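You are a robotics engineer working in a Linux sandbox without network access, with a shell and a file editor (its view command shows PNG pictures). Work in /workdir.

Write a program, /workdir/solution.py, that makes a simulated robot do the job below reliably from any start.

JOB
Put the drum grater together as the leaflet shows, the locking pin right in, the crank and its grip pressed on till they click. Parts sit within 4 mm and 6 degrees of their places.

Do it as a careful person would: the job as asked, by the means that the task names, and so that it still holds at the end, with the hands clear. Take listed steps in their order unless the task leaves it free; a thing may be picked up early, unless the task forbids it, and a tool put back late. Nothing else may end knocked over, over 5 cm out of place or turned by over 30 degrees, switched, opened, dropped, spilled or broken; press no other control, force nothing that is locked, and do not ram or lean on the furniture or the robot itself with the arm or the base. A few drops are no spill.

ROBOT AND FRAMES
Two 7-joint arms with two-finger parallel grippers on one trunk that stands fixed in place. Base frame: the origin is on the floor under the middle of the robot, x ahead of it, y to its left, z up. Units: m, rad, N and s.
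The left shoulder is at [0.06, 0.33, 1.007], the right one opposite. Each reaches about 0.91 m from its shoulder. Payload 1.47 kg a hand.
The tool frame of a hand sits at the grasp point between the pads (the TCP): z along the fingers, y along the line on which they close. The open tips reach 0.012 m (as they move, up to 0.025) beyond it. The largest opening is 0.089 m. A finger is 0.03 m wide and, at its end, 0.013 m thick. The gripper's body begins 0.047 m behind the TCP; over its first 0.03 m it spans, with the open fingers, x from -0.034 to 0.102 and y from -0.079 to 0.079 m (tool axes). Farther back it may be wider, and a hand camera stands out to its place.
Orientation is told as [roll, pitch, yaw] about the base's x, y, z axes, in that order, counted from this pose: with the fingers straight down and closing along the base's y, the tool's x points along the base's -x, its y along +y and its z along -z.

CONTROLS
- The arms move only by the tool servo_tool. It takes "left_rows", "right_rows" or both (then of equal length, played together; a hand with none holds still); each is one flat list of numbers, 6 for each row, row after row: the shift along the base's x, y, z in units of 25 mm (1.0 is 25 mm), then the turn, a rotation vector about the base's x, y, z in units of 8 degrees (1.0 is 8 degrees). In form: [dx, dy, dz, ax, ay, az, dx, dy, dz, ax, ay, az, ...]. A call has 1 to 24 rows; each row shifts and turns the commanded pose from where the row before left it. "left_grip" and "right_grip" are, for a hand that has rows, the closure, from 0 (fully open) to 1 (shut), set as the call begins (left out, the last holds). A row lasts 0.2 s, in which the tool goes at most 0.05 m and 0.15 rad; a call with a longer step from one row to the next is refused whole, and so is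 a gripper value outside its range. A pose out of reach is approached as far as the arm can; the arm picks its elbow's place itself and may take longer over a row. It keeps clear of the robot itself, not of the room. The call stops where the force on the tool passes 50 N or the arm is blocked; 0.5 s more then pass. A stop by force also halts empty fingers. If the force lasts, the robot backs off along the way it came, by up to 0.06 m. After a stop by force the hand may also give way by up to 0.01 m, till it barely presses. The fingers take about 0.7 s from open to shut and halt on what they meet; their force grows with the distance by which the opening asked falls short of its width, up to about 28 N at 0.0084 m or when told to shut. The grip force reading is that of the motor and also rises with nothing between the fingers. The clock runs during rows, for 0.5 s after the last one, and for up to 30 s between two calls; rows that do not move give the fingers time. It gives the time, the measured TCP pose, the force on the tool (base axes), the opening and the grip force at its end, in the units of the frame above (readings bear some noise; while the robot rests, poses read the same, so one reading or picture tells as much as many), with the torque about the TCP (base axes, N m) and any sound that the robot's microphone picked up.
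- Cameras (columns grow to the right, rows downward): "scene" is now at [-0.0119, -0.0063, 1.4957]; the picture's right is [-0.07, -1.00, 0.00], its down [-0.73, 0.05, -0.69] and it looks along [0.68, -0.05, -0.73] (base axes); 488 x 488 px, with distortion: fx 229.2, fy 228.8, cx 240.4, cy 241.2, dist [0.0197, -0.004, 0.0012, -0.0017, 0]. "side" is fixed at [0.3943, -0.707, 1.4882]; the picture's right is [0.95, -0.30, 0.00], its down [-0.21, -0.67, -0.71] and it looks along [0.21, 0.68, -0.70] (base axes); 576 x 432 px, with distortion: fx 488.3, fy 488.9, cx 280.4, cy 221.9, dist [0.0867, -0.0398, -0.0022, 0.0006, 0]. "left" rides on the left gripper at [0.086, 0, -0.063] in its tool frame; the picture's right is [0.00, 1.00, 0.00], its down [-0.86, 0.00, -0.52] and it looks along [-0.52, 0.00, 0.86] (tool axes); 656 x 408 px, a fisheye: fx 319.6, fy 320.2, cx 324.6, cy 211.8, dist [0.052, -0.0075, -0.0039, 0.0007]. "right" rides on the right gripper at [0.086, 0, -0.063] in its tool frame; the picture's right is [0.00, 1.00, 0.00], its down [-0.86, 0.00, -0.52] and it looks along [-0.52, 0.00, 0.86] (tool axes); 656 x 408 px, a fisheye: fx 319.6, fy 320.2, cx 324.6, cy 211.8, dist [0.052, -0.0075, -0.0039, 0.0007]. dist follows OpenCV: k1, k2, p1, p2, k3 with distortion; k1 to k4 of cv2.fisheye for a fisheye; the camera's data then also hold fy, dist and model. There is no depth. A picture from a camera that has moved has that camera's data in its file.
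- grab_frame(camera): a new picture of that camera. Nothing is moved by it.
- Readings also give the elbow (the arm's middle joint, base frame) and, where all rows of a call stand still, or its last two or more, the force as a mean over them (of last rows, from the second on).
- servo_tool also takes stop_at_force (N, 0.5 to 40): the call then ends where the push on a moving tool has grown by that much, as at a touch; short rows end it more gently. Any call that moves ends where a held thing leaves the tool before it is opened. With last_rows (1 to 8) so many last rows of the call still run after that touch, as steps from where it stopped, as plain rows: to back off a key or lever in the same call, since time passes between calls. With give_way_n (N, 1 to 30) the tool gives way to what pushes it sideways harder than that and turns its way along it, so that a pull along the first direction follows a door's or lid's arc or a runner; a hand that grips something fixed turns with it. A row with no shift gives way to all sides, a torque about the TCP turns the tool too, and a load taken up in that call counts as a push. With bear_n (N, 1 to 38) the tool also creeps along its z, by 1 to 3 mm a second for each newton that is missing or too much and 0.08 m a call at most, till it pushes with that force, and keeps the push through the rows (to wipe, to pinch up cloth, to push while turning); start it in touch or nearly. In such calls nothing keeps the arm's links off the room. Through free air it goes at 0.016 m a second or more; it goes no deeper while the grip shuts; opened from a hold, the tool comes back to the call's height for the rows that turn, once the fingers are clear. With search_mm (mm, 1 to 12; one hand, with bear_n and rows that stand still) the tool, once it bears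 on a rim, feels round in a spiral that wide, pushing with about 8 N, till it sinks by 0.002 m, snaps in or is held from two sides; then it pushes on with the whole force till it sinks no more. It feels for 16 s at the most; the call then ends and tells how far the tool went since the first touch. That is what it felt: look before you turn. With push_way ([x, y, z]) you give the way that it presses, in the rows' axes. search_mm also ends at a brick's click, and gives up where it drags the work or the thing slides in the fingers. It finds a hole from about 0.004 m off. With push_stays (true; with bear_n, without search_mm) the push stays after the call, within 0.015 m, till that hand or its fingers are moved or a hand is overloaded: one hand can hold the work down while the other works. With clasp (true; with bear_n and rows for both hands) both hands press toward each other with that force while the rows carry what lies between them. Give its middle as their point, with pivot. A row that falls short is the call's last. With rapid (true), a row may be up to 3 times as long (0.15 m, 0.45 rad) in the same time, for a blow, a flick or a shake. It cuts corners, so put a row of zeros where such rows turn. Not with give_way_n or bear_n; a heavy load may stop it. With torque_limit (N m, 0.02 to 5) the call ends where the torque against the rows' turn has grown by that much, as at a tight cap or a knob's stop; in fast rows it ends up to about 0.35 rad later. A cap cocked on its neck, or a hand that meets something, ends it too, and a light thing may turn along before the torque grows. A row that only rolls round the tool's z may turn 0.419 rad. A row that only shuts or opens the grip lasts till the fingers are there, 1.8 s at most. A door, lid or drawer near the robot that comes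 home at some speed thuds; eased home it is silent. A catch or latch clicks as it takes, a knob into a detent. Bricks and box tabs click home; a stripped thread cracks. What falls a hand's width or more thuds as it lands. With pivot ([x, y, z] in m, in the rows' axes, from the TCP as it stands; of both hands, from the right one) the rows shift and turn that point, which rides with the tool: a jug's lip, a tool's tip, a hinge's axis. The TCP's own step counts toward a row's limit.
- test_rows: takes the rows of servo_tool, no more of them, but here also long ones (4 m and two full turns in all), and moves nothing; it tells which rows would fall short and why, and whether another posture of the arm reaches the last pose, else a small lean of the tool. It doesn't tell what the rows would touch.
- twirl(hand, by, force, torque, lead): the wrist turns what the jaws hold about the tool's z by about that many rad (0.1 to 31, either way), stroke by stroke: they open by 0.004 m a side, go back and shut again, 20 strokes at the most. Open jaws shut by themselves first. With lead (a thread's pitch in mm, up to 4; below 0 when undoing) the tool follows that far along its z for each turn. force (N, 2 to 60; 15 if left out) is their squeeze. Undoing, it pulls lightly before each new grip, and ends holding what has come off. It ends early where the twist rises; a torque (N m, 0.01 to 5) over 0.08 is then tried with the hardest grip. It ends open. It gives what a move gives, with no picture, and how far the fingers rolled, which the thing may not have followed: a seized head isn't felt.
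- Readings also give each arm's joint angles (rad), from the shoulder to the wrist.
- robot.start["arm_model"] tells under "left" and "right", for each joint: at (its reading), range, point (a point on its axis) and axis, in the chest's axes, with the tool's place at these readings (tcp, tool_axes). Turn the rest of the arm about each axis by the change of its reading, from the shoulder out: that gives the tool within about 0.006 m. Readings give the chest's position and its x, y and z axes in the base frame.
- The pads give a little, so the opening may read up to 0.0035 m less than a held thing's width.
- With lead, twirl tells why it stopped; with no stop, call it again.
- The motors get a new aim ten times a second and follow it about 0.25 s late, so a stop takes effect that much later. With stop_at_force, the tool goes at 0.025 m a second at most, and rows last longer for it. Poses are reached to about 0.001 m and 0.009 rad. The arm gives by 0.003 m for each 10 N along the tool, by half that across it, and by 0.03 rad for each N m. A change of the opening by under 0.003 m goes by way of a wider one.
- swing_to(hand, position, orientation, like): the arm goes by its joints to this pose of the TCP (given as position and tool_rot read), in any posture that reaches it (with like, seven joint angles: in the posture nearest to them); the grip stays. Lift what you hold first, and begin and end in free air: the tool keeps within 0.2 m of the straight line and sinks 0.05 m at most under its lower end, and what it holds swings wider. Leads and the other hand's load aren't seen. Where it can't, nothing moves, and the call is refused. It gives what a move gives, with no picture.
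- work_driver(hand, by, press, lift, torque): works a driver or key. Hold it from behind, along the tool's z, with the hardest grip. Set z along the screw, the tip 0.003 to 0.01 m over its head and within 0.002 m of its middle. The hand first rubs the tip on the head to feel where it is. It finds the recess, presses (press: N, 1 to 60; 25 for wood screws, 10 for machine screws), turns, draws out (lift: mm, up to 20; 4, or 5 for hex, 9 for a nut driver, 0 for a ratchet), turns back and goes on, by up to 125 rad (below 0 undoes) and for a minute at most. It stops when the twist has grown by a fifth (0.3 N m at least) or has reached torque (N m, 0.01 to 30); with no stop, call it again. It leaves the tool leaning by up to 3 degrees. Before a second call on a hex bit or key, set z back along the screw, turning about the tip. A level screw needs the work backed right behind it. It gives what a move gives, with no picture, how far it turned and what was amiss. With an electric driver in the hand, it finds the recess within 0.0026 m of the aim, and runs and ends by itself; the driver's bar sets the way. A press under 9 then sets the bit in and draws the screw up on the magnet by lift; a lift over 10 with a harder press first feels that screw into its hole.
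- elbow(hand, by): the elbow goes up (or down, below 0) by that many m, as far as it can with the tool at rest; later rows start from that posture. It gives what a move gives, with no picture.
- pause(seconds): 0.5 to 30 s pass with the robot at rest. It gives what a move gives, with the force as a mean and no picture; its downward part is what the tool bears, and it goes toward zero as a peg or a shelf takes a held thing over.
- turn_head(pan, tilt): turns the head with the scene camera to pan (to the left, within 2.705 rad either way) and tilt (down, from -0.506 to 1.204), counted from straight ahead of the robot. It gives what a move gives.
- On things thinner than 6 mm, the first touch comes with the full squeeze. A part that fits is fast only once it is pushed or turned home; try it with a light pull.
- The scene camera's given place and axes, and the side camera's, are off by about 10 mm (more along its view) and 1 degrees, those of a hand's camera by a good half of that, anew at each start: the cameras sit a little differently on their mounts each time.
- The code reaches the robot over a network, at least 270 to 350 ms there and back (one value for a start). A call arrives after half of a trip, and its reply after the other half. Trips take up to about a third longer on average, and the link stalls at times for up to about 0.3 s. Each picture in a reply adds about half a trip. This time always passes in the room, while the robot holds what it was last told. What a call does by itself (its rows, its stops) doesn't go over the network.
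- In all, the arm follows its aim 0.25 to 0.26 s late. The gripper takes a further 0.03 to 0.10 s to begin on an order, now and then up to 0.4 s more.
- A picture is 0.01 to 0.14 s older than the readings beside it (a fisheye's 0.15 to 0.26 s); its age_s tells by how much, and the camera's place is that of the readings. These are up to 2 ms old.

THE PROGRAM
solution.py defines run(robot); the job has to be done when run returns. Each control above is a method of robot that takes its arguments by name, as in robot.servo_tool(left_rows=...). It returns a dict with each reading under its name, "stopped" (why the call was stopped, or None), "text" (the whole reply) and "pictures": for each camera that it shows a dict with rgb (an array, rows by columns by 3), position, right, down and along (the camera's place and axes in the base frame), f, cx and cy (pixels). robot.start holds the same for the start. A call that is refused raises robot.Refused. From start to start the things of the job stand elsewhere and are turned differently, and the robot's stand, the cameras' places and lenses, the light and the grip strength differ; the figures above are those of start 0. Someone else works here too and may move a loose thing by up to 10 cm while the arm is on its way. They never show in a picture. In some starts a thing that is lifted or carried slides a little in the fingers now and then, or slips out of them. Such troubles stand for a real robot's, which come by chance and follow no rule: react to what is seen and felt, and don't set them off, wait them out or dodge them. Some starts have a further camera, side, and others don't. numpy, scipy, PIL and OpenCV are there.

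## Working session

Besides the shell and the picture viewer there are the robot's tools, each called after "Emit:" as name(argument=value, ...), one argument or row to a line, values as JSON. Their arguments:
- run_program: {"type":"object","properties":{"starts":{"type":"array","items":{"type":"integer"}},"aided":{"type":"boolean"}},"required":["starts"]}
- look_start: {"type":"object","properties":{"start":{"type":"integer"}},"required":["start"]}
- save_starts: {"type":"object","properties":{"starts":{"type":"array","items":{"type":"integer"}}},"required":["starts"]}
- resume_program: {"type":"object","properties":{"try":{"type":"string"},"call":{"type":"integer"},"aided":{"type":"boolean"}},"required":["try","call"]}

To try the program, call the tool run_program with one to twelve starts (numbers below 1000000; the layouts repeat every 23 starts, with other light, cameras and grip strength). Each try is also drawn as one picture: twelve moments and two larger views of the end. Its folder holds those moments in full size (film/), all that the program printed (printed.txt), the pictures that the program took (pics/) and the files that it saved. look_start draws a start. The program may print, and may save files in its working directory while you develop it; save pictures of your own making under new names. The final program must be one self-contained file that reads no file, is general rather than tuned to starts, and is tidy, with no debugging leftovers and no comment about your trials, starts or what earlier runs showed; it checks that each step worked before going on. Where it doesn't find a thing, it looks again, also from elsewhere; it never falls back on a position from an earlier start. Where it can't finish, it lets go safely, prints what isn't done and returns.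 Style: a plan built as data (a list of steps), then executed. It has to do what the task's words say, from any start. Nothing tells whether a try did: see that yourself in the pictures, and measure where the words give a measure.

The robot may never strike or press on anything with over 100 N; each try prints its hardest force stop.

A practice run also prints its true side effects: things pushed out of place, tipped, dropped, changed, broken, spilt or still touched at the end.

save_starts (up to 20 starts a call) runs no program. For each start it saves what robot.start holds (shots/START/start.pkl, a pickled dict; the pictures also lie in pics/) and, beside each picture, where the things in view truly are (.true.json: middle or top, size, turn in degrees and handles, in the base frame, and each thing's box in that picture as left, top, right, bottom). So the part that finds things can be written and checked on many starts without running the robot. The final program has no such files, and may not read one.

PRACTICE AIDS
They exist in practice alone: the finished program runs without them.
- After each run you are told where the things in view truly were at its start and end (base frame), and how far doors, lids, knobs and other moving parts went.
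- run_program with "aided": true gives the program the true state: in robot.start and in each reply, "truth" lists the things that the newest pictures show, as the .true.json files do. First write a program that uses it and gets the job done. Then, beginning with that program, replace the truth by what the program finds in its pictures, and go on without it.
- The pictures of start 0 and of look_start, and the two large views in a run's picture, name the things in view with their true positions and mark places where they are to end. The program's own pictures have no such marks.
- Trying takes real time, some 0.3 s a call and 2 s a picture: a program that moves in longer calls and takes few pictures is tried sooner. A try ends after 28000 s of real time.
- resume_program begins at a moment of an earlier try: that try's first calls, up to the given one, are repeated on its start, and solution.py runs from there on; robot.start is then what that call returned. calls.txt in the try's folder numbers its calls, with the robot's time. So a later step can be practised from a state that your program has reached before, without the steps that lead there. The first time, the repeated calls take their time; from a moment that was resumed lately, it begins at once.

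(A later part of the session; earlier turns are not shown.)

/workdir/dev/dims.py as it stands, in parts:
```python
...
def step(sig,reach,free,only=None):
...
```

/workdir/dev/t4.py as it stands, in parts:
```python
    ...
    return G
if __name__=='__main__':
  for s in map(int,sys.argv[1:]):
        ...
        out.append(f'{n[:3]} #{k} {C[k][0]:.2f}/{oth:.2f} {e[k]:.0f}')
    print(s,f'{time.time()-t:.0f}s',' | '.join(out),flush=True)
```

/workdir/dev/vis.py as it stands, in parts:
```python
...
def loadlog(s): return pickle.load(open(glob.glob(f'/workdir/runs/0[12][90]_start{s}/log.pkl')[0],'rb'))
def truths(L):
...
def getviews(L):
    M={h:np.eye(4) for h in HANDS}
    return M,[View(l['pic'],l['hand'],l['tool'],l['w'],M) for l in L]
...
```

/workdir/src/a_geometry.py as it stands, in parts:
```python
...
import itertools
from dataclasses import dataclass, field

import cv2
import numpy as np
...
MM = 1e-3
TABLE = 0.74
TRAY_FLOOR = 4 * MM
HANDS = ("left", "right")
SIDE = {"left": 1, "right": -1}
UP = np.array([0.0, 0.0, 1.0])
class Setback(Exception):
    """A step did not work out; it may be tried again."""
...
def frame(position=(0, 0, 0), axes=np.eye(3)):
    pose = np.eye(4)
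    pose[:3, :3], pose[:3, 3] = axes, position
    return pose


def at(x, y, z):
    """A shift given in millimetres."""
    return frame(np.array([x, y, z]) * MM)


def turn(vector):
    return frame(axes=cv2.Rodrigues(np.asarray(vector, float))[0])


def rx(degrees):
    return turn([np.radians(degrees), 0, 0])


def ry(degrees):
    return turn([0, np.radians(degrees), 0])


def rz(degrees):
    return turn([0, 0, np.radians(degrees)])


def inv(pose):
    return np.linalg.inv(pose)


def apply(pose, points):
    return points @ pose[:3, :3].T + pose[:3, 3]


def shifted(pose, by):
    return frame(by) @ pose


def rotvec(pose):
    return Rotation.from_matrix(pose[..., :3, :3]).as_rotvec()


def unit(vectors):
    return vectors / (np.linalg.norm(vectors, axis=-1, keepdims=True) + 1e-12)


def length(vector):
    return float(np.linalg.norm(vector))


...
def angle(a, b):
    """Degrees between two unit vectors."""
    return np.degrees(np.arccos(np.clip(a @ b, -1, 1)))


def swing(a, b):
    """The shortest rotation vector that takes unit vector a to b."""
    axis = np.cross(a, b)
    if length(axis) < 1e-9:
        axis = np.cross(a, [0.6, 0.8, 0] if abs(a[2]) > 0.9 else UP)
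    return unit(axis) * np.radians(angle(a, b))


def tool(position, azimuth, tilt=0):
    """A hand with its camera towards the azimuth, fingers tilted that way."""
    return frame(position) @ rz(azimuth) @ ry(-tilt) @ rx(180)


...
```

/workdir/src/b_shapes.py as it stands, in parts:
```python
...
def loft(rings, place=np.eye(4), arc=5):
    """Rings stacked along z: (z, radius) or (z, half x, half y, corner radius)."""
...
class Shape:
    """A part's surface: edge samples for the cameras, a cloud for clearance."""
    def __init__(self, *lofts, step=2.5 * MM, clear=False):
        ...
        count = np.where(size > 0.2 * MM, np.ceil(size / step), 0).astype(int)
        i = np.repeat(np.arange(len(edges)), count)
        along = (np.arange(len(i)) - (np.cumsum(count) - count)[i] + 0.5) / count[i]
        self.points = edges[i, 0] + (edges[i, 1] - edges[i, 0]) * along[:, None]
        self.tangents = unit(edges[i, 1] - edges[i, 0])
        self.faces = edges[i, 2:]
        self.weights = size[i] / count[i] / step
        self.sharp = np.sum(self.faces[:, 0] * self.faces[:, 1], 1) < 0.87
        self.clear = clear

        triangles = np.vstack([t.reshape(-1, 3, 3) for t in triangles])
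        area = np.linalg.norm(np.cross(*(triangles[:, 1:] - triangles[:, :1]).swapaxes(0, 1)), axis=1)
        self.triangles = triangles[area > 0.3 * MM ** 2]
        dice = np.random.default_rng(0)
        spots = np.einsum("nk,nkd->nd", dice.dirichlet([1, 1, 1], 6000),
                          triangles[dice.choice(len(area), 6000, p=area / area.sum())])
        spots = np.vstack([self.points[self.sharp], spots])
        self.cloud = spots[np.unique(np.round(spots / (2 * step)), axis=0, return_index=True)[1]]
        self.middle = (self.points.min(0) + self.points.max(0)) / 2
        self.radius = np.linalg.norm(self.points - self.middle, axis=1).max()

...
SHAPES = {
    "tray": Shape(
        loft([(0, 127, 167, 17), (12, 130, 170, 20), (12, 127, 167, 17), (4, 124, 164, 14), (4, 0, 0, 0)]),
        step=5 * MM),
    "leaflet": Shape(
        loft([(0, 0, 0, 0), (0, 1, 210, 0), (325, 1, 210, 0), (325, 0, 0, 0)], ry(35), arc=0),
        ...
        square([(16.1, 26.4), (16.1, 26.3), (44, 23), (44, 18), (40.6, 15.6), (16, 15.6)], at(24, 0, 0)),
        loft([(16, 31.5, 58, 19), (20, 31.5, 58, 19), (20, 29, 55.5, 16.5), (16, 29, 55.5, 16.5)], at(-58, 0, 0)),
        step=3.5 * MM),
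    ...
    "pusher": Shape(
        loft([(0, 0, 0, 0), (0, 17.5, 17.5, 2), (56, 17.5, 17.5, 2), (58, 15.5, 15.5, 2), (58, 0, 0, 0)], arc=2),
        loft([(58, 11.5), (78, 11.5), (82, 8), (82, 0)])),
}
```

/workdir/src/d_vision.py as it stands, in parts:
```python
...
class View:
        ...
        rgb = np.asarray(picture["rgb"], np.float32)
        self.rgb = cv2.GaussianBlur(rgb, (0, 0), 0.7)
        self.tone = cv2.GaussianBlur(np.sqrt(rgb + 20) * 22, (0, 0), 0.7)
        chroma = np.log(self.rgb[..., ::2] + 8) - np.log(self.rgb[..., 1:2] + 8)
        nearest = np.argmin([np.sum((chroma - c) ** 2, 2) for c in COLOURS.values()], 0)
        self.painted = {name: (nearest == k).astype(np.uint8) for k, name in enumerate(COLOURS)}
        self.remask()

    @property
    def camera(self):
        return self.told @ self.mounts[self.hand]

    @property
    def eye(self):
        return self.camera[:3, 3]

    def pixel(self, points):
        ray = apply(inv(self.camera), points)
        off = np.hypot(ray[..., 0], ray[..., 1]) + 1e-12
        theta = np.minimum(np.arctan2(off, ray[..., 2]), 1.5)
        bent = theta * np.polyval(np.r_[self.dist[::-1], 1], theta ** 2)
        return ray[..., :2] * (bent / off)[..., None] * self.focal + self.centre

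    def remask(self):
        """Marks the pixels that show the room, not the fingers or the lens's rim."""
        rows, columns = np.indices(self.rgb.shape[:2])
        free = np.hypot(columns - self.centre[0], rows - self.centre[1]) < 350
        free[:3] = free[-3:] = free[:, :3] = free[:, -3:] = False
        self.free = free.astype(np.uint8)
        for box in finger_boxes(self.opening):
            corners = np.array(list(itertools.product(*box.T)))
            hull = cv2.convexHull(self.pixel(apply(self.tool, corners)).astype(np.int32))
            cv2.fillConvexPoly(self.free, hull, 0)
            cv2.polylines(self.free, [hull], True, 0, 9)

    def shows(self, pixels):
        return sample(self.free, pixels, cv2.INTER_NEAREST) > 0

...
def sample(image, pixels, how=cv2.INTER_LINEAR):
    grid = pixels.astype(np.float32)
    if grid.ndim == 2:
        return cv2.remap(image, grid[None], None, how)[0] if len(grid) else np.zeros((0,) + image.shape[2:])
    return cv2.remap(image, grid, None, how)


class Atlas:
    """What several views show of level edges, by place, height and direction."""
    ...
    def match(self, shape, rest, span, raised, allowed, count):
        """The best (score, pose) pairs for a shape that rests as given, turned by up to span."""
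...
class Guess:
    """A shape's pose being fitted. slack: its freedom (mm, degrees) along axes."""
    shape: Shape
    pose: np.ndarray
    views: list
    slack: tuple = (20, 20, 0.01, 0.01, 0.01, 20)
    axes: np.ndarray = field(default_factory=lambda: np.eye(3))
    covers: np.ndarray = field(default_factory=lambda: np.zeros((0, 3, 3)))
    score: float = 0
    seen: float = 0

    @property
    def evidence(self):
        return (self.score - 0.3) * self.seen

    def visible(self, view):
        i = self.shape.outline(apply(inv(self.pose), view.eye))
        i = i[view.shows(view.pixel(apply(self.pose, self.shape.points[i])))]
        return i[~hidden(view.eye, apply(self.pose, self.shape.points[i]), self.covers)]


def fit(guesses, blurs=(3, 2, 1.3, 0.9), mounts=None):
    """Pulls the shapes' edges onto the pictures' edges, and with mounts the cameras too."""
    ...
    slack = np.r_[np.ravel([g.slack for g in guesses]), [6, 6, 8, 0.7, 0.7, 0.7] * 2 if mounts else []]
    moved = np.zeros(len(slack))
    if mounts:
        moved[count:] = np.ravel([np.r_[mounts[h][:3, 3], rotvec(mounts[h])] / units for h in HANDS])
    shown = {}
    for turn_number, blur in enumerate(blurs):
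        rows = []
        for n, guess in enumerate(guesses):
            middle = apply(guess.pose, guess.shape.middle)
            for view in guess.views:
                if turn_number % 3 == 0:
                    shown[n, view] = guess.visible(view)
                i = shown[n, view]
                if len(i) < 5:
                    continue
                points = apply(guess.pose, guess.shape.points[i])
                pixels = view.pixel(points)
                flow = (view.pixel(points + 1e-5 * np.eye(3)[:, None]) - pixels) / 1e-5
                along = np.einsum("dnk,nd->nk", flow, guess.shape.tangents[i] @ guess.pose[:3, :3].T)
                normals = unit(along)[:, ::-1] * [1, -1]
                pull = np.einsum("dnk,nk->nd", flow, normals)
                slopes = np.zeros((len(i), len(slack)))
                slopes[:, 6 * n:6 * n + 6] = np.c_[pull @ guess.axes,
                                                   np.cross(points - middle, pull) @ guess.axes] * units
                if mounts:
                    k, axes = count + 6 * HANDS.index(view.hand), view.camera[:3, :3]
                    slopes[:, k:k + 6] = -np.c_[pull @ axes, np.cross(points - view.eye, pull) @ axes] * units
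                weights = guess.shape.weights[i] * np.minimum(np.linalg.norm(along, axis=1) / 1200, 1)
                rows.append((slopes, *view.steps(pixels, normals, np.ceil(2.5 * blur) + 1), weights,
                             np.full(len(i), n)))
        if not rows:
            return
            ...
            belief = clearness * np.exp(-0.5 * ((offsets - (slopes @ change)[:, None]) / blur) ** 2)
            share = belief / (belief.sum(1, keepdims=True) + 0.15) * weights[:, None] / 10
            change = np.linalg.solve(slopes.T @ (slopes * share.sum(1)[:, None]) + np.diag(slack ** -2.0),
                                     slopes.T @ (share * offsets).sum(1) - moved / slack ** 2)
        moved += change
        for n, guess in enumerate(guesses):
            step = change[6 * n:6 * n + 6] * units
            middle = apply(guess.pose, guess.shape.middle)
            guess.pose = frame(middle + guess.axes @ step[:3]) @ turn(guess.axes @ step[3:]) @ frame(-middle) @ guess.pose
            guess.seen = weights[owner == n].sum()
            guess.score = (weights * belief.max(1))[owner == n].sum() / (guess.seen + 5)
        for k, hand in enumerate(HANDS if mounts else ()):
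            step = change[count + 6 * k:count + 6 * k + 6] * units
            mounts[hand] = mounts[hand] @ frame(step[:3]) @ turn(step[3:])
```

View /workdir/pics/a.png

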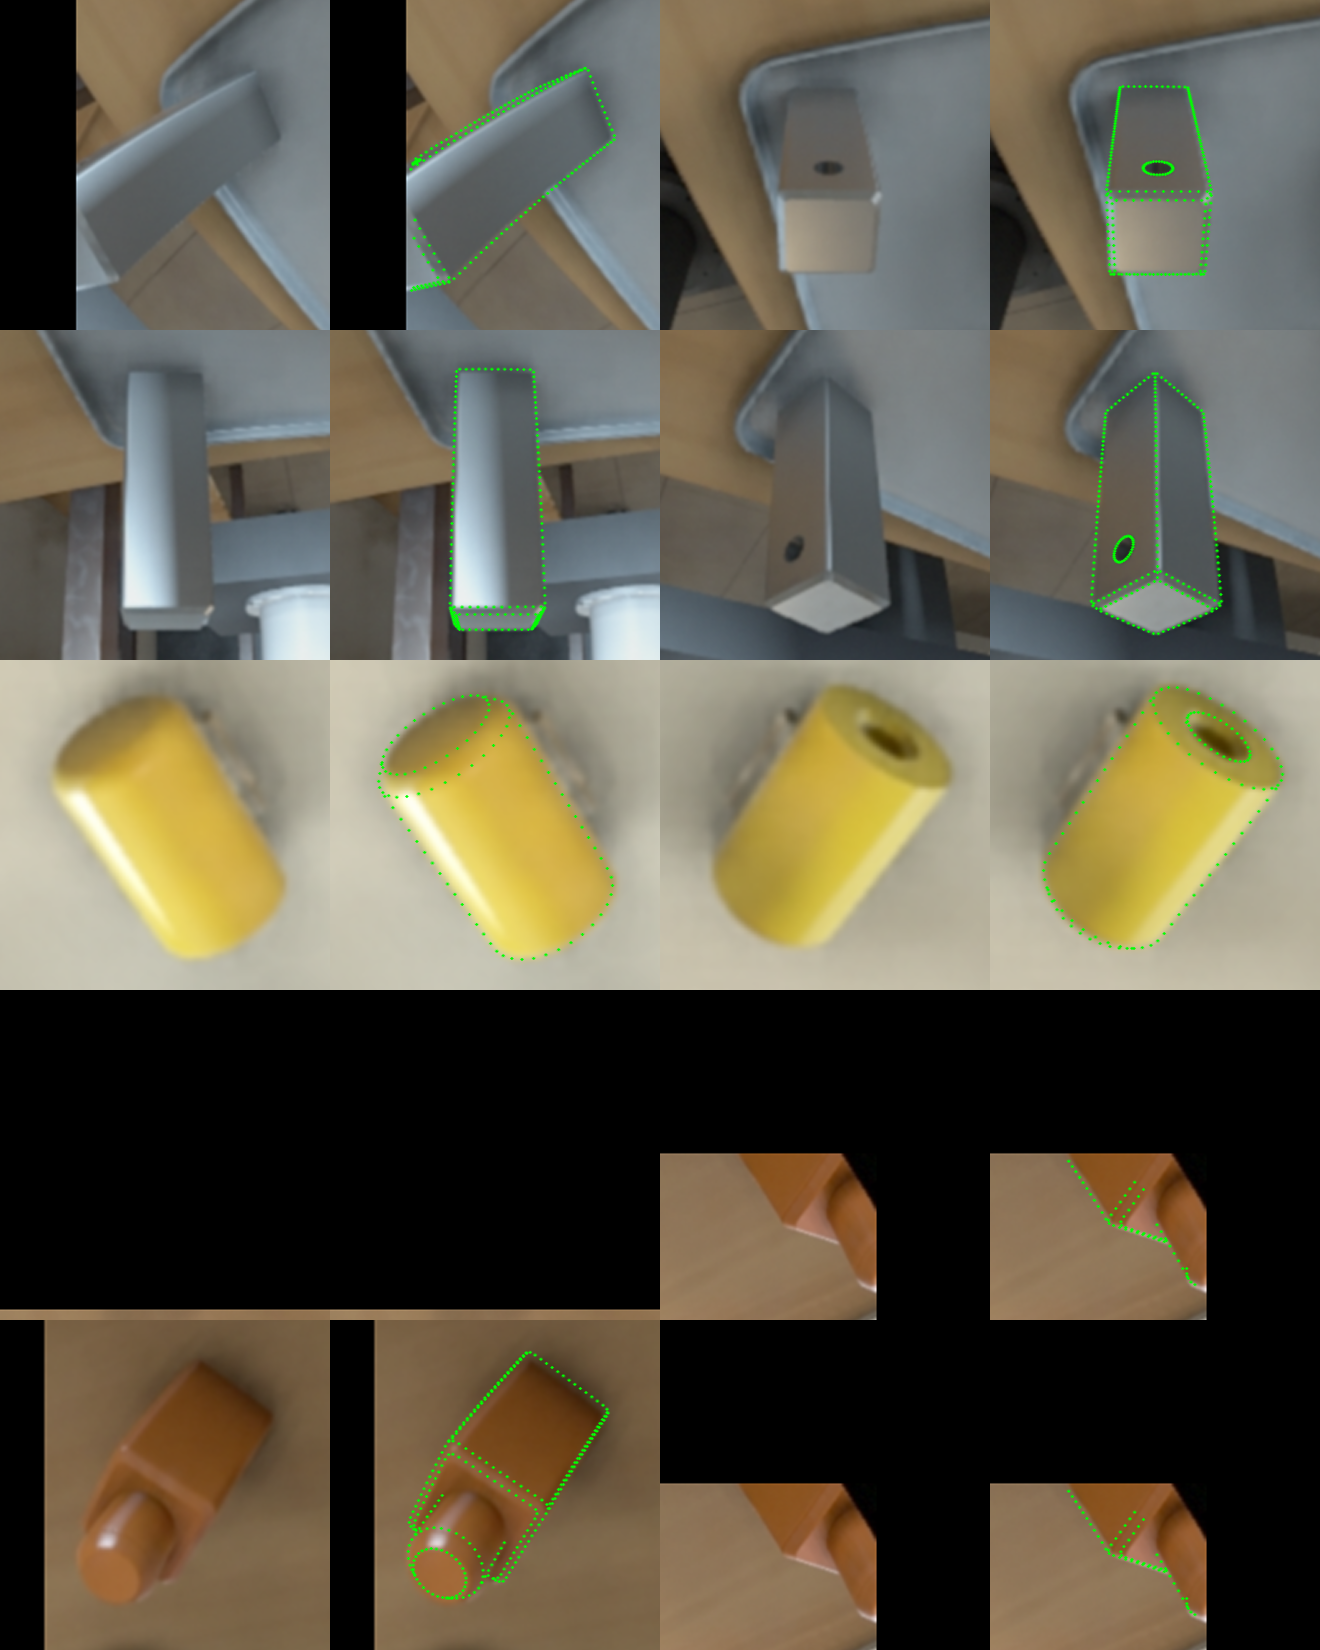

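```bash
cd /workdir
python - <<'E'
p='src/a_geometry.py'; s=open(p).read()
s=s.replace('''def length(vector):''','''def dot(a, b):
    return np.sum(a * b, -1)


def length(vector):''')
s=s.replace('''def swing(a, b):''','''def apart(a, b):
    """How far two poses differ: metres, degrees."""
    return length((a - b)[:3, 3]), np.degrees(length(rotvec(inv(a) @ b)))


def swing(a, b):''')
s=s.replace('''def shifted(pose, by):
    return frame(by) @ pose
''','''def shifted(pose, by):
    return frame(by) @ pose


def about(point, motion):
    """The motion, done about a point instead of the origin."""
    return frame(point) @ motion @ frame(-np.asarray(point))
''')
s=s.replace("from dataclasses import dataclass, field\n","from dataclasses import dataclass, field\nfrom functools import cached_property\n")
open(p,'w').write(s)

p='src/b_shapes.py'; s=open(p).read()
s=s.replace("loft([(0, 127, 167, 17), (12, 130, 170, 20), (12, 127, 167, 17), (4, 124, 164, 14), (4, 0, 0, 0)]),",
 "loft([(0, 128.5, 168.5, 17.5), (12, 130, 170, 19), (12, 126.7, 166.7, 15.7), (4, 125.5, 165.5, 14.5),\n              (4, 0, 0, 0)]),")
s=s.replace("loft([(16, 31.5, 58, 19), (20, 31.5, 58, 19), (20, 29, 55.5, 16.5), (16, 29, 55.5, 16.5)], at(-58, 0, 0)),",
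 "loft([(16, 31, 57, 17.5), (22, 31, 57, 17.5), (22, 27.6, 53.5, 14), (16, 27.6, 53.5, 14)], at(-58, 0, 0)),")
s=s.replace("loft([(0, 0, 0, 0), (0, 17.5, 17.5, 2), (56, 17.5, 17.5, 2), (58, 15.5, 15.5, 2), (58, 0, 0, 0)], arc=2),\n        loft([(58, 11.5), (78, 11.5), (82, 8), (82, 0)])),",
 "loft([(0, 0, 0, 0), (0, 17.2, 17.2, 3.5), (56, 17.2, 17.2, 3.5), (56, 0, 0, 0)], arc=2),\n        loft([(56, 11.5), (77.5, 11.5), (82, 9), (82, 0)])),")
s=s.replace("        self.clear = clear\n","        self.lofts, self.clear = lofts, clear\n")
s=s.replace("        self.middle = (self.points.min(0) + self.points.max(0)) / 2\n","        self.box = np.array([self.points.min(0), self.points.max(0)])\n        self.middle = self.box.mean(0)\n")
open(p,'w').write(s)

p='src/d_vision.py'; s=open(p).read()
s=s.replace('''    score: float = 0
''','''    pivot: np.ndarray = None
    score: float = 0
''')
s=s.replace('''    def visible(self, view):''','''    @property
    def centre(self):
        return apply(self.pose, self.shape.middle if self.pivot is None else self.pivot)

    def visible(self, view):''')
s=s.replace("            middle = apply(guess.pose, guess.shape.middle)\n","")
s=s.replace("np.cross(points - middle, pull)","np.cross(points - guess.centre, pull)")
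s=s.replace("            guess.pose = frame(middle + guess.axes @ step[:3]) @ turn(guess.axes @ step[3:]) @ frame(-middle) @ guess.pose\n",
"            guess.pose = shifted(about(guess.centre, turn(guess.axes @ step[3:])) @ guess.pose, guess.axes @ step[:3])\n")
open(p,'w').write(s)
E
cat > src/c_hand.py <<'E'
# ------------------------------------------------------------ hand and arm

OPEN = 0.089
CAMERA = at(86, 0, -63)
SHOULDER = {hand: np.array([0.06, 0.33 * SIDE[hand], 1.007]) for hand in HANDS}
ARM_SPAN = 0.641
PALM = np.array([[(-34, -79, -80), (34, 79, -47)], [(34, -35, -95), (102, 35, -47)],
                 [(-45, -62, -290), (45, 62, -80)]]) * MM
FOREARM = np.array([[(-55, -55, -55), (250, 55, 55)]]) * MM


def tip_depth(opening):
    """How far the fingertips reach beyond the grasp point."""
    return np.sqrt(0.055 ** 2 - (opening / 2 - 0.009) ** 2) - 0.0314


def finger_boxes(opening):
    """Both fingers as (low corner, high corner) boxes in the tool frame."""
    tip, pad = tip_depth(opening) / MM, opening / 2 / MM
    boxes = np.array([[(-15, pad, tip - 40), (15, pad + 13, tip)],
                      [(-17, pad, tip - 52), (17, pad + 24, tip - 32)],
                      [(-17, pad, tip - 75), (17, pad + 35, tip - 44)]]) * MM
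    return np.concatenate([boxes, np.sort(boxes * [1, -1, 1], axis=1)])


def corners(box):
    return np.array(list(itertools.product(*box.T)))


def wrist(hand, poses):
    """Where the wrist joint lies, and about how the last joint stands (degrees)."""
    camera, fingers = poses[..., :3, 0], poses[..., :3, 2]
    flange = poses[..., :3, 3] - 0.247 * fingers
    outward = flange - SHOULDER[hand]
    outward = unit(outward - dot(outward, fingers)[..., None] * fingers)
    twist = np.degrees(np.arctan2(dot(np.cross(camera, outward), fingers), dot(camera, outward)))
    return flange - 0.076 * outward, twist * SIDE[hand]


def strain(hand, poses):
    """How awkward tool poses are for an arm; infinite where it can't take them."""
    joint, twist = wrist(hand, poses)
    span = np.linalg.norm(joint - SHOULDER[hand], axis=-1)
    tilt = np.degrees(np.arccos(np.clip(-poses[..., 2, 2], -1, 1)))
    cost = ((np.maximum(span - 0.58, 0) / 0.05) ** 2 + (np.maximum(np.abs(twist) - 150, 0) / 25) ** 2
            + (tilt / 35) ** 2 + span)
    possible = ((span < ARM_SPAN) & (span > 0.25) & (tilt < 62) & (joint[..., 0] > 0.22)
                & ((np.abs(twist) < 168) | (span < 0.6)))
    return np.where(possible, cost, np.inf)


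def pulled_in(hand, poses):
    """The poses, drawn towards the shoulder where they are out of reach."""
    poses = np.array(poses)
    for _ in range(4):
        arm = wrist(hand, poses)[0] - SHOULDER[hand]
        excess = np.maximum(np.linalg.norm(arm, axis=-1, keepdims=True) - ARM_SPAN, 0)
        poses[..., :2, 3] -= unit(arm[..., :2]) * excess * 1.1
    return poses


def arm_sweep(hand, poses, opening):
    """The room that hand and forearm take at these poses, as (frames, boxes) pairs."""
    poses = np.array(poses)
    joint = wrist(hand, poses)[0]
    back = unit(SHOULDER[hand] - joint)
    side = unit(np.cross(UP, back))
    forearm = poses.copy()
    forearm[:, :3] = np.stack([back, side, np.cross(back, side), joint], 2)
    return [(poses, np.concatenate([finger_boxes(opening), PALM])), (forearm, FOREARM)]


def part_sweep(shape, poses):
    return [(np.array(poses), shape.box[None])]


def gap(sweep, cloud, most=0.03):
    """The least distance between a sweep and a cloud, up to most; below 0 if they overlap."""
    for frames, boxes in sweep:
        local = (cloud - frames[:, None, :3, 3]) @ frames[:, :3, :3]
        local = local[np.all((local > boxes[:, 0].min(0) - most) & (local < boxes[:, 1].max(0) + most), 2)]
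        for low, high in boxes if len(local) else ():
            outside = np.maximum(low - local, local - high)
            distance = np.linalg.norm(np.maximum(outside, 0), axis=1) + np.minimum(outside.max(1), 0)
            most = min(most, distance.min())
    return most


def lowest(sweep):
    """The height of a sweep's lowest corner."""
    return min((frames[:, None, 2, 3] + np.minimum(frames[:, None, 2, :3] * boxes[:, 0],
                                                   frames[:, None, 2, :3] * boxes[:, 1]).sum(2)).min()
               for frames, boxes in sweep)


E
sed -i 's/            corners = np.array(list(itertools.product(\*box.T)))\n//' src/d_vision.py
python - <<'E'
p='/workdir/src/d_vision.py'; s=open(p).read()
s=s.replace("            corners = np.array(list(itertools.product(*box.T)))\n","").replace("apply(self.tool, corners))","apply(self.tool, corners(box)))")
open(p,'w').write(s)
E
cat > src/e_parts.py <<'E'
# ------------------------------------------------------------------- parts

@dataclass
class Grasp:
    """The tool in the part's frame: as it closes (pick) and once the pads have squared the part (hold)."""
    pick: np.ndarray
    hold: np.ndarray
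    width: float
    opening: float
    cost: float


def pinches(spots, azimuths, width, bites, tilts=range(-180, 180, 15), rolls=(0, -12, 12, -24, 24),
            place=np.eye(4), cost=0):
    """Grasps with the pads on a spot and the tips a bite beyond it; first listed is best."""
    found = []
    for spot, azimuth, bite, tilt, roll in itertools.product(spots, azimuths, bites, tilts, rolls):
        pads, back = place @ tool(np.array(spot) * MM, azimuth, tilt), at(0, 0, bite - tip_depth(width * MM) / MM)
        price = (cost + 0.03 * length(np.subtract(spot, spots[0])) + 0.12 * (bites[0] - bite)
                 + (3 + abs(roll) / 6 if roll else 0))
        opening = min(OPEN, (width + 14 + 0.7 * abs(roll)) * MM)
        found.append(Grasp(pads @ rx(roll) @ back, pads @ back, width * MM, opening, price))
    return found


@dataclass
class Part:
    """How a part can lie, look and be held.

    rests: (turn, yaw span) of the ways it lies still, the usual one first;
    twins: turns that leave it the same; double: a turn that leaves it nearly so;
    cores: inner points that show its colour; holes: (frame, radius) of its dark spots.
    """
    name: str
    rests: list
    grasps: list
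    twins: list = field(default_factory=lambda: [np.eye(4)])
    double: np.ndarray = None
    colour: str = None
    cores: tuple = ()
    holes: tuple = ()

    def __post_init__(self):
        self.shape = SHAPES[self.name]
        self.rests = [(self.resting(turned), span) for turned, span in self.rests]

    def resting(self, turned):
        """The part turned so, with its middle over the origin and its lowest point at height 0."""
        turned = frame(axes=turned[:3, :3])
        x, y, _ = apply(turned, self.shape.middle)
        return shifted(turned, [-x, -y, -apply(turned, self.shape.points)[:, 2].min()])

    @cached_property
    def picks(self):
        return np.array([grasp.pick for grasp in self.grasps])

    @cached_property
    def holds(self):
        return np.array([grasp.hold for grasp in self.grasps])

    @cached_property
    def costs(self):
        return np.array([grasp.cost for grasp in self.grasps])


UPRIGHT = np.eye(4)
HALF_TURNS = [rz(0), rz(180)]
SQUARE = (0, 90, 180, 270)
SPINS = [rx(degrees) for degrees in range(0, 360, 10)]
HUB = np.array([0, 0, 31]) * MM
KEYS = [Grasp(pose, pose, 0, 0, 0) for pose in (tool(np.array([24, 0, 45.6]) * MM, way) for way in SQUARE)]

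PARTS = {part.name: part for part in [
    Part("foot", [(UPRIGHT, 360)],
         pinches([(24, 0, 33)], SQUARE, 48, (10, 4), range(-45, 46, 15), (0,))),
    Part("tub", [(UPRIGHT, 180)],
         pinches([(0, 0, 42), (0, 20, 42), (0, -20, 42)], (90, 270), 56, (12, 6)), HALF_TURNS),
    Part("column", [(UPRIGHT, 90)],
         pinches([(0, 0, 81)], SQUARE, 30, (13, 4)), HALF_TURNS, double=rz(90),
         holes=[(rz(way) @ at(0, -15, 79.5) @ rx(90), 4.5) for way in (0, 180)]),
    Part("housing", [(UPRIGHT, 360)],
         pinches([(0, 0, 111)], SQUARE, 43.6, (10, 5)), double=rz(180),
         colour="teal", cores=[(30, 0, 66), (-25, 0, 80), (0, 0, 100), (0, 0, 25)]),
    Part("pin", [(UPRIGHT, 360)],
         pinches([(-26, 0, 0)], (180,), 15.2, (1.5,), (-18,))
         + pinches([(-23, 0, 0)], (0, 180), 15.2, (1.5,), (0, 18), cost=1), SPINS,
         double=about([-23 * MM, 0, 0], rz(180)), colour="red", cores=[(-35, 0, 0), (-23, 0, 0), (-11, 0, 0)]),
    Part("drum", [(UPRIGHT, 360)],
         pinches([(-63, 0, 0)], (180,), 46.6, (13.5,), (0, -15))
         + pinches([(-15, 0, 0)], (0, 180), 46.6, (10,), range(-45, 46, 15), cost=1), SPINS,
         double=about([-15 * MM, 0, 0], rz(180))),
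    Part("crank", [(rx(90), 360), (rx(-90), 360)],
         [grasp for side in (90, -90) for way in (-side, side) for grasp in pinches(
             [(-4.8, 4 * np.sign(side), 0)], (way,), 11, (8.5, 4), range(-30, 31, 15), place=rx(-side),
             cost=2 * (way == side))],
         [about(HUB, spin) for spin in SPINS], colour="grey", cores=[(-5, 0, 0), (-8, 0, 31), (-5, 0, -31)]),
    Part("grip", [(UPRIGHT, 180)],
         pinches([(5.2, 0, 0)], (0,), 23.2, (4.7,), (-15,))
         + pinches([(0, 0, 0)], (0, 180), 23.2, (4.7,), (0, 15), cost=1), SPINS, double=rz(180),
         colour="yellow", cores=[(0, 0, 0), (10, 0, 0), (-8, 0, 3)], holes=[(at(-19, 0, 0) @ ry(-90), 4.7)]),
    Part("hopper", [(UPRIGHT, 180)],
         pinches([(0, 0, 28), (15, 0, 28), (-15, 0, 28)], (0, 180), 58, (10, 5)), HALF_TURNS),
    Part("pusher", [(UPRIGHT, 90)],
         pinches([(0, 0, 71)], range(0, 360, 30), 23, (10, 5)), [rz(way) for way in SQUARE],
         colour="orange", cores=[(0, 0, 15), (0, 0, 40), (0, 0, 68)]),
]}


def tinted(part, pose, views):
    """The share of the part's core points that show its colour."""
    votes = []
    for view in views if part.colour else ():
        pixels = view.pixel(apply(pose, np.array(part.cores) * MM))
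        votes.extend(sample(view.painted[part.colour], pixels[view.shows(pixels)]))
    return np.mean(votes) if votes else 1


def hollowness(part, pose, views):
    """The evidence that dark spots lie where the part's holes should."""
    ring = np.array([rz(way)[:3, 0] for way in range(0, 360, 45)])
    total = 0
    for (place, radius), view in itertools.product(part.holes, views):
        hole = pose @ place
        sight = view.eye - hole[:3, 3]
        facing = unit(sight) @ hole[:3, 2]
        pixels = view.pixel(apply(hole, np.vstack([0.3 * ring, 1.9 * ring]) * radius * MM))
        if facing > 0.25 and view.shows(pixels).all():
            light = sample(view.rgb, pixels).sum(1)
            contrast = 1 - np.sort(light[:8])[:3].mean() / np.sort(light[8:])[2]
            total += (np.clip(contrast / 0.25, 0, 1) - 0.5) * facing * 12 / length(sight)
    return total


E
cat > src/f_scene.py <<'E'
# ------------------------------------------------------------------- scene

TRAYS = ("left tray", "right tray")
BELIEVABLE = 0.45


def shape_of(name):
    return SHAPES[name.split()[-1]]


def nearest_views(views, point, count=5):
    showing = [view for view in views if view.shows(view.pixel(point[None]))[0]] or views
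    return sorted(showing, key=lambda view: length(view.eye - point))[:count]


def merit(part, guess):
    return guess.score * (0.5 + 0.5 * min(1, tinted(part, guess.pose, guess.views) / 0.7))


class Scene:
    """Where everything is believed to be."""

    def __init__(self, mounts):
        self.mounts = mounts
        self.poses = {}
        self.views = {}
        self.seats = {}
        self.footprints = []
        self.cradles = []

    def loose(self):
        return [name for name in PARTS if name in self.poses and name != "foot" and name not in self.seats]

    def pose(self, name):
        return self.poses["foot"] @ self.seats[name] if name in self.seats else self.poses[name]

    def clouds(self, skip=()):
        clouds = {name: apply(self.pose(name), shape_of(name).cloud)
                  for name in {*self.poses, *self.seats} if name not in skip}
        return {name: cloud[cloud[:, 2] > TABLE + 2 * TRAY_FLOOR] if name in TRAYS else cloud
                for name, cloud in clouds.items()}

    def beyond_rim(self, places):
        """The distance of places from the nearest tray's rim; below 0 on a tray."""
        distances = []
        for name in TRAYS:
            pose = self.poses[name]
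            outside = np.abs((places - pose[:2, 3]) @ pose[:2, :2]) - [0.111, 0.151]
            distances.append(np.linalg.norm(np.maximum(outside, 0), axis=-1) + np.minimum(outside.max(-1), 0))
        return np.min(distances, 0) - 0.017

    def floor(self, places):
        return TABLE + TRAY_FLOOR * (self.beyond_rim(places) < 0)

    def on_table(self, places):
        """How far places lie inside the hull of all that was seen standing on the table."""
        hull = cv2.convexHull(np.vstack(self.footprints).astype(np.float32))
        return np.array([cv2.pointPolygonTest(hull, (float(x), float(y)), True) for x, y in places])

    def assembly(self, skip=()):
        """The foot and the parts on it, as one shape."""
        members = {"foot": np.eye(4), **self.seats}
        return Shape(*[apply(seat, rings) for name, seat in members.items() for rings in SHAPES[name].lofts
                       if name not in skip and not SHAPES[name].clear], step=3.5 * MM)

    def take_in(self, views):
        """Finds the trays, the leaflet and the foot, and calibrates the cameras on them."""
        atlas = Atlas(views, (0.3, -0.75), (1.15, 0.65), 5 * MM)
        level, ahead = np.zeros(atlas.size, bool), atlas.places()[..., 0]
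        trays = [pose for _, pose in atlas.match(SHAPES["tray"], UPRIGHT, 180, level, ahead < 0.95, 2)]
        behind = ahead - np.mean([pose[0, 3] for pose in trays]) - 0.24
        found = dict(zip(TRAYS, sorted(trays, key=lambda pose: -pose[1, 3])))
        found["foot"] = atlas.match(SHAPES["foot"], UPRIGHT, 360, level, behind < -0.03, 1)[0][1]
        guesses = {name: Guess(shape_of(name), pose, views) for name, pose in found.items()}
        fit(list(guesses.values()), (8, 8, 6, 4, 3, 2, 1.5), self.mounts)
        pose = atlas.match(SHAPES["leaflet"], rz(-20), 40, level, np.abs(behind) < 0.13, 1)[0][1]
        guesses["leaflet"] = Guess(SHAPES["leaflet"], pose, views)
        fit([guesses["leaflet"]], (8, 6, 4, 3, 2))
        for view in views:
            view.remask()
        for name, guess in guesses.items():
            if guess.score < BELIEVABLE:
                raise Setback(f"the {name} was not found")
        for name, guess in guesses.items():
            self.poses[name], self.views[name] = guess.pose, views

    def calibrate(self, views):
        """Refines the cameras and all poses together, and notes the table's known extent."""
        guesses = {name: Guess(shape_of(name), pose, nearest_views(views, pose[:3, 3], 8))
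                   for name, pose in self.poses.items() if name != "leaflet"}
        fit(list(guesses.values()), (2, 1.5, 1.1, 0.9), self.mounts)
        for name, guess in guesses.items():
            self.poses[name] = guess.pose
            cloud = apply(guess.pose, guess.shape.cloud)
            self.footprints.append(cloud[cloud[:, 2] < TABLE + 0.015, :2])
        self.cradles = [self.poses[name][:2, 3] for name in ("drum", "grip") if name in self.poses]

    def atlas(self, views, around=None, reach=0.15):
        far = self.poses["leaflet"][0, 3] + 0.1
        low, high = ((0.33, -0.72), (far, 0.66)) if around is None else (around[:2] - reach, around[:2] + reach)
        return Atlas(views, low, high, 2.5 * MM)

    def candidates(self, name, atlas, rests):
        """Poses in which the part might lie, going by the atlas."""
        part, places = PARTS[name], atlas.places()
        leaflet = self.poses["leaflet"]
        local = (places - leaflet[:2, 3]) @ leaflet[:2, :2]
        allowed = (local[..., 0] < 0) | (np.abs(local[..., 1]) > 0.21)
        if part.colour:
            height = np.mean(apply(rests[0][0], np.array(part.cores) * MM)[:, 2])
            painted = (atlas.painted(part.colour, TABLE + height) > 0.45).astype(np.uint8)
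            allowed &= cv2.dilate(painted, np.ones((int(2 * part.shape.radius / atlas.cell),) * 2)) > 0
        raised = self.beyond_rim(places) < 0
        return [pose for rest, span in rests for score, pose in atlas.match(part.shape, rest, span, raised, allowed, 3)
                if score > 0]

    def best_fit(self, name, poses, views):
        """The best of these poses once fitted, with the part's double ruled in or out."""
        part = PARTS[name]
        guesses = [Guess(part.shape, pose, nearest_views(views, apply(pose, part.shape.middle))) for pose in poses]
        for guess in guesses:
            fit([guess], (4, 2.5, 1.5, 1))
        best = max(guesses, key=lambda guess: merit(part, guess))
        if part.double is None:
            return best
        pair = [Guess(part.shape, best.pose @ turned, best.views) for turned in (np.eye(4), part.double)]
        if abs(pair[1].pose[2, 3] - best.pose[2, 3]) > MM or angle(pair[1].pose[2, :3], best.pose[2, :3]) > 5:
            return best
        fit(pair, (2, 1.3, 0.9, 0.9))
        return max(pair, key=lambda guess: guess.evidence + hollowness(part, guess.pose, guess.views))

    def find(self, name, atlas):
        """Searches the atlas for a loose part, and tells whether it is there."""
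        part = PARTS[name]
        poses = self.candidates(name, atlas, part.rests)
        best = self.best_fit(name, poses, atlas.views) if poses else None
        if best is None or merit(part, best) < BELIEVABLE:
            self.poses.pop(name, None)
            return False
        self.poses[name], self.views[name] = best.pose, atlas.views
        return True

    def confirm(self, name, view):
        """Refines a part's pose from a near view, and tells whether it lies about where it was."""
        part, before = PARTS[name], self.poses[name]
        still = Guess(part.shape, before, [view], slack=(1.5, 1.5, 0.01, 0.01, 0.01, 1.5))
        fit([still], (3, 2, 1.3, 1))
        if merit(part, still) < 0.55 or apart(still.pose, before)[0] > 3 * MM:
            others = self.candidates(name, self.atlas([view], before[:3, 3]), part.rests)
            best = self.best_fit(name, [still.pose] + others, [view])
            if merit(part, best) < BELIEVABLE - 0.05:
                raise Setback(f"the {name} is not where it was")
            if length(best.centre - apply(before, part.shape.middle)) > 4 * MM or best.score > still.score + 0.15:
                self.poses[name], self.views[name] = best.pose, [view]
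                return False
        self.views[name] = self.views[name] + [view]
        self.poses[name] = self.best_fit(name, [before], self.views[name]).pose
        return apart(self.poses[name], before)[1] < 15

    def fit_assembly(self, views, covers=(), skip=()):
        """Refines the foot's pose from the foot and all that is on it."""
        triangles = [apply(pose, SHAPES[name].triangles) for name, pose in covers if not SHAPES[name].clear]
        guess = Guess(self.assembly(skip), self.poses["foot"], views, slack=(2, 2, 0.01, 0.01, 0.01, 1),
                      covers=np.vstack(triangles + [np.zeros((0, 3, 3))]))
        fit([guess], (5, 3, 2, 1.3, 1))
        if guess.score > 0.35:
            self.poses["foot"] = guess.pose
        return guess

    def fit_held(self, name, hold, view):
        """The part's pose in the tool frame; it may have slid between the pads."""
        part = PARTS[name]
        pads = np.array([0, 0, tip_depth(view.opening) - 0.012])
        slides = [np.eye(4)] + [at(x, 0, z) @ about(pads, ry(pitch)) for x, z, pitch in (
            (6, 0, 0), (-6, 0, 0), (0, 6, 0), (0, -5, 0), (0, 12, 0), (0, 0, 8), (0, 0, -8), (0, 0, 18), (0, 0, -18))]
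        guesses = [Guess(part.shape, view.tool @ slide @ hold, [view], slack=(2, 0.5, 2, 0.7, 2, 1),
                         axes=view.tool[:3, :3], pivot=apply(inv(hold), pads)) for slide in slides]
        for guess in guesses:
            fit([guess], (6, 4, 3, 2, 1.3, 1))
        best = max(guesses, key=lambda guess: guess.score + 0.04 * (guess is guesses[0]))
        return inv(view.tool) @ best.pose, merit(part, best)


E
cd dev; sed -i 's/\[a-e\]_\*/[a-f]_*/' vis.py; cat > t14.py <<'E'
from vis import *
def err(n,P,x):
    part=PARTS.get(n); tw=part.twins if part else HALF_TURNS
    b=min((x@t for t in tw),key=lambda y:apart(P,y)[1]); return (P-b)[:3,3]*1e3,apart(P,b)[1]
if __name__=='__main__':
  for s in map(int,sys.argv[1:]):
    L=loadlog(s); M,V=getviews(L); X=truths(L); t=time.time(); S=Scene(M); S.take_in(V); A=S.atlas(V); out=[]
    for n in PARTS:
        if n!='foot' and not S.find(n,A): out.append('MISSING '+n)
    S.calibrate(V)
    for n in PARTS:
        if n in S.poses:
            e,a=err(n,S.poses[n],X[n]); out.append(f'{n[:3]} {e[0]:.1f} {e[1]:.1f}'+(f' z{e[2]:.1f}' if abs(e[2])>1.2 else '')+(f' A{a:.0f}' if a>2.5 else ''))
    h=[hollowness(PARTS[n],S.poses[n],V)-hollowness(PARTS[n],S.poses[n]@PARTS[n].double,V) for n in ('column','grip') if n in S.poses]
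    print(s,f'{time.time()-t:.0f}s','|'.join(out),np.round(h),flush=True); pickle.dump((S.poses,S.footprints,S.cradles,M),open(f'/tmp/scene{s}.pkl','wb'))
E
export OPENBLAS_NUM_THREADS=1; (python t14.py $(seq 23 33) > /tmp/a.txt 2>&1 &  python t14.py $(seq 34 45) > /tmp/b.txt 2>&1; wait); cat /tmp/a.txt /tmp/b.txt
```

```text
23 39s foo 0.8 0.4|tub 1.2 0.1|col 0.6 0.3|hou 0.9 1.2|pin 1.4 0.1|dru -0.1 0.4|cra 0.1 0.7|gri 0.2 -0.6|hop 0.8 0.1|pus 0.2 -0.2 [60. 22.]
24 34s foo 0.5 0.6|tub 0.4 -0.3|col 0.4 -0.7|hou 0.3 0.2|pin 0.9 -0.5|dru 0.4 0.2|cra 1.2 0.6|gri 1.0 1.2|hop 1.0 1.2|pus 0.4 0.2 [18. 12.]
25 29s foo -0.1 0.9|tub -1.2 0.4|col -0.6 0.1|hou -1.2 -0.4|pin 0.2 0.9|dru -0.3 0.6|cra -0.4 0.6|gri -1.2 0.5|hop -0.8 0.2|pus -1.0 0.3 [32.  6.]
26 25s foo 0.2 -0.9|tub -0.6 0.1|col -0.4 0.1|hou -1.4 -0.3|pin -0.4 1.3 A3|dru -0.8 0.1|cra -0.7 0.1|gri -0.6 0.0|hop -1.0 -0.1|pus -1.0 0.1 [36.  5.]
27 27s foo 1.1 -1.2|tub 0.5 -0.9|col 0.4 -0.7|hou 0.3 -0.4|pin 0.6 -0.3|dru -0.2 -0.3|cra 1.6 -0.1|gri 1.1 -1.2|hop 1.0 -0.6|pus 1.3 -0.7 [30. 12.]
28 24s foo 0.7 -0.5|tub -0.3 -0.6|col 0.9 -0.5|hou 0.6 -0.2|pin 1.2 -1.0|dru 0.2 -1.0|cra 1.1 -0.8|gri 0.4 -0.4|hop 0.5 -0.3|pus 0.9 -0.3 [69. 19.]
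29 33s foo 1.5 -0.1|tub -0.0 0.8|col 0.4 0.8|hou 1.0 0.5|pin 0.8 0.7|dru -0.1 0.3|cra 0.8 0.4|gri 0.9 0.4|hop 1.8 -0.3|pus 0.8 0.1 [52. 25.]
30 34s foo 1.5 0.7|tub 0.8 0.5|col 1.2 0.2|hou 1.2 0.7|pin 1.2 1.1|dru 0.9 -0.2|cra 1.6 1.0|gri 1.5 0.9|hop 1.3 0.8|pus 0.8 0.5 [54.  0.]
31 33s foo 0.0 -1.5|tub -0.1 -0.1|col -0.7 -0.5|hou 0.7 -1.7|pin -0.4 -0.4|dru -1.5 -0.7|cra 0.4 -0.8|gri 0.2 -1.4|hop 0.1 -1.6|pus 0.4 -1.8 [29. 16.]
32 27s foo 0.8 0.3|tub 0.0 0.5|col 0.6 -0.0|hou 0.8 0.2|pin 0.9 1.0|dru -0.1 0.2|cra 0.0 1.1|gri 0.5 0.5|hop 0.1 0.3|pus 0.5 0.8 [47. 15.]
33 30s foo -0.7 0.7|tub -0.1 0.3|col -0.3 -0.3|hou 0.1 0.1|pin 0.8 1.2|dru 0.3 0.6|cra 0.4 1.0|gri -0.5 0.9|hop -0.0 1.0|pus -0.4 1.1 [56. 13.]
34 36s foo 0.8 -0.5|tub -0.8 -0.3|col 0.5 -0.7|hou 1.1 -0.7|pin 1.5 -0.5|dru 0.7 -0.5|cra 1.7 -0.1|gri 1.8 -0.1|hop 0.7 0.1|pus 0.6 0.2 [9. 9.]
35 33s foo 0.7 0.1|tub 0.8 -0.3|col 1.0 -0.1|hou 1.3 -0.6|pin 1.7 -1.6 A3|dru 0.8 0.2|cra 1.3 0.7|gri 1.1 0.6|hop 0.4 0.2|pus 0.7 0.4 [27.  5.]
36 30s foo 0.3 -0.7|tub 0.3 -1.0|col 0.7 -0.9|hou -0.3 0.2|pin 0.7 -0.6|dru 0.4 -0.2|cra -0.0 0.4|gri 0.1 -0.1|hop -0.6 -0.4|pus -1.0 -0.1 [39. 12.]
37 25s foo 0.4 0.0|tub 0.1 0.9|col -0.2 0.8|hou 1.4 0.4|pin 0.1 1.5|dru -0.5 1.2|cra 0.6 0.7|gri 0.8 -0.0|hop 0.7 0.1|pus 0.3 0.9 [44. 14.]
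38 27s foo 1.3 -0.8|tub 0.2 0.1|col 0.3 -0.5|hou 0.6 -0.4|pin 0.2 0.1|dru -0.3 0.7|cra 0.5 -0.4|gri 0.5 -0.8|hop 1.0 -0.1|pus 0.6 -0.8 [51. 25.]
39 25s foo 0.1 0.9|tub -0.1 0.2|col -0.3 0.8|hou -0.0 0.5|pin 0.6 -0.7 A3|dru -0.1 0.6|cra 0.4 1.3|gri 0.4 1.6|hop 0.2 0.4|pus -0.3 0.2 [50. 10.]
40 33s foo -0.6 1.5|tub -1.1 0.8|col 0.5 0.3|hou -0.9 0.4|pin 0.5 0.3|dru -0.3 1.1|cra -0.7 1.9|gri -0.6 2.1|hop -1.3 0.8|pus -0.6 1.2 [12. 30.]
41 34s foo 1.0 0.2|tub 0.9 -0.4|col 0.6 0.2|hou 0.9 1.0|pin 1.4 1.0 A3|dru 1.0 0.2|cra 1.3 0.8|gri 1.4 0.7|hop 0.8 0.7|pus 0.9 0.6 [39. 12.]
42 33s foo -0.5 0.4|tub 0.7 1.3|col -0.4 0.7|hou -0.3 -0.5|pin 0.4 0.6|dru -0.3 0.9|cra -0.5 0.4|gri -0.3 0.4|hop -0.2 0.4|pus -0.8 -0.1 [26.  5.]
43 28s foo 0.9 0.8|tub 0.8 -0.3|col 0.8 0.2|hou 0.1 -0.4|pin 1.0 0.4|dru 0.3 -0.1|cra 0.3 0.9|gri 0.5 0.9|hop 0.2 -0.4|pus 0.8 -0.1 [47. 26.]
44 30s foo 1.0 0.0|tub -0.5 -0.7|col -0.6 -0.2|hou 1.5 -0.4|pin 0.6 -0.1|dru -0.6 -0.2|cra 1.1 -0.4|gri 0.7 -1.7|hop 1.3 -1.3|pus 0.8 -0.9 [22. 22.]
45 29s foo -0.2 0.7|tub -0.5 1.2|col -0.7 0.6|hou 0.4 0.8|pin -0.1 -0.1|dru -0.2 1.4|cra -0.9 0.5|gri -0.0 0.2|hop -0.2 0.2|pus -1.2 -0.4 [61. 14.]
```

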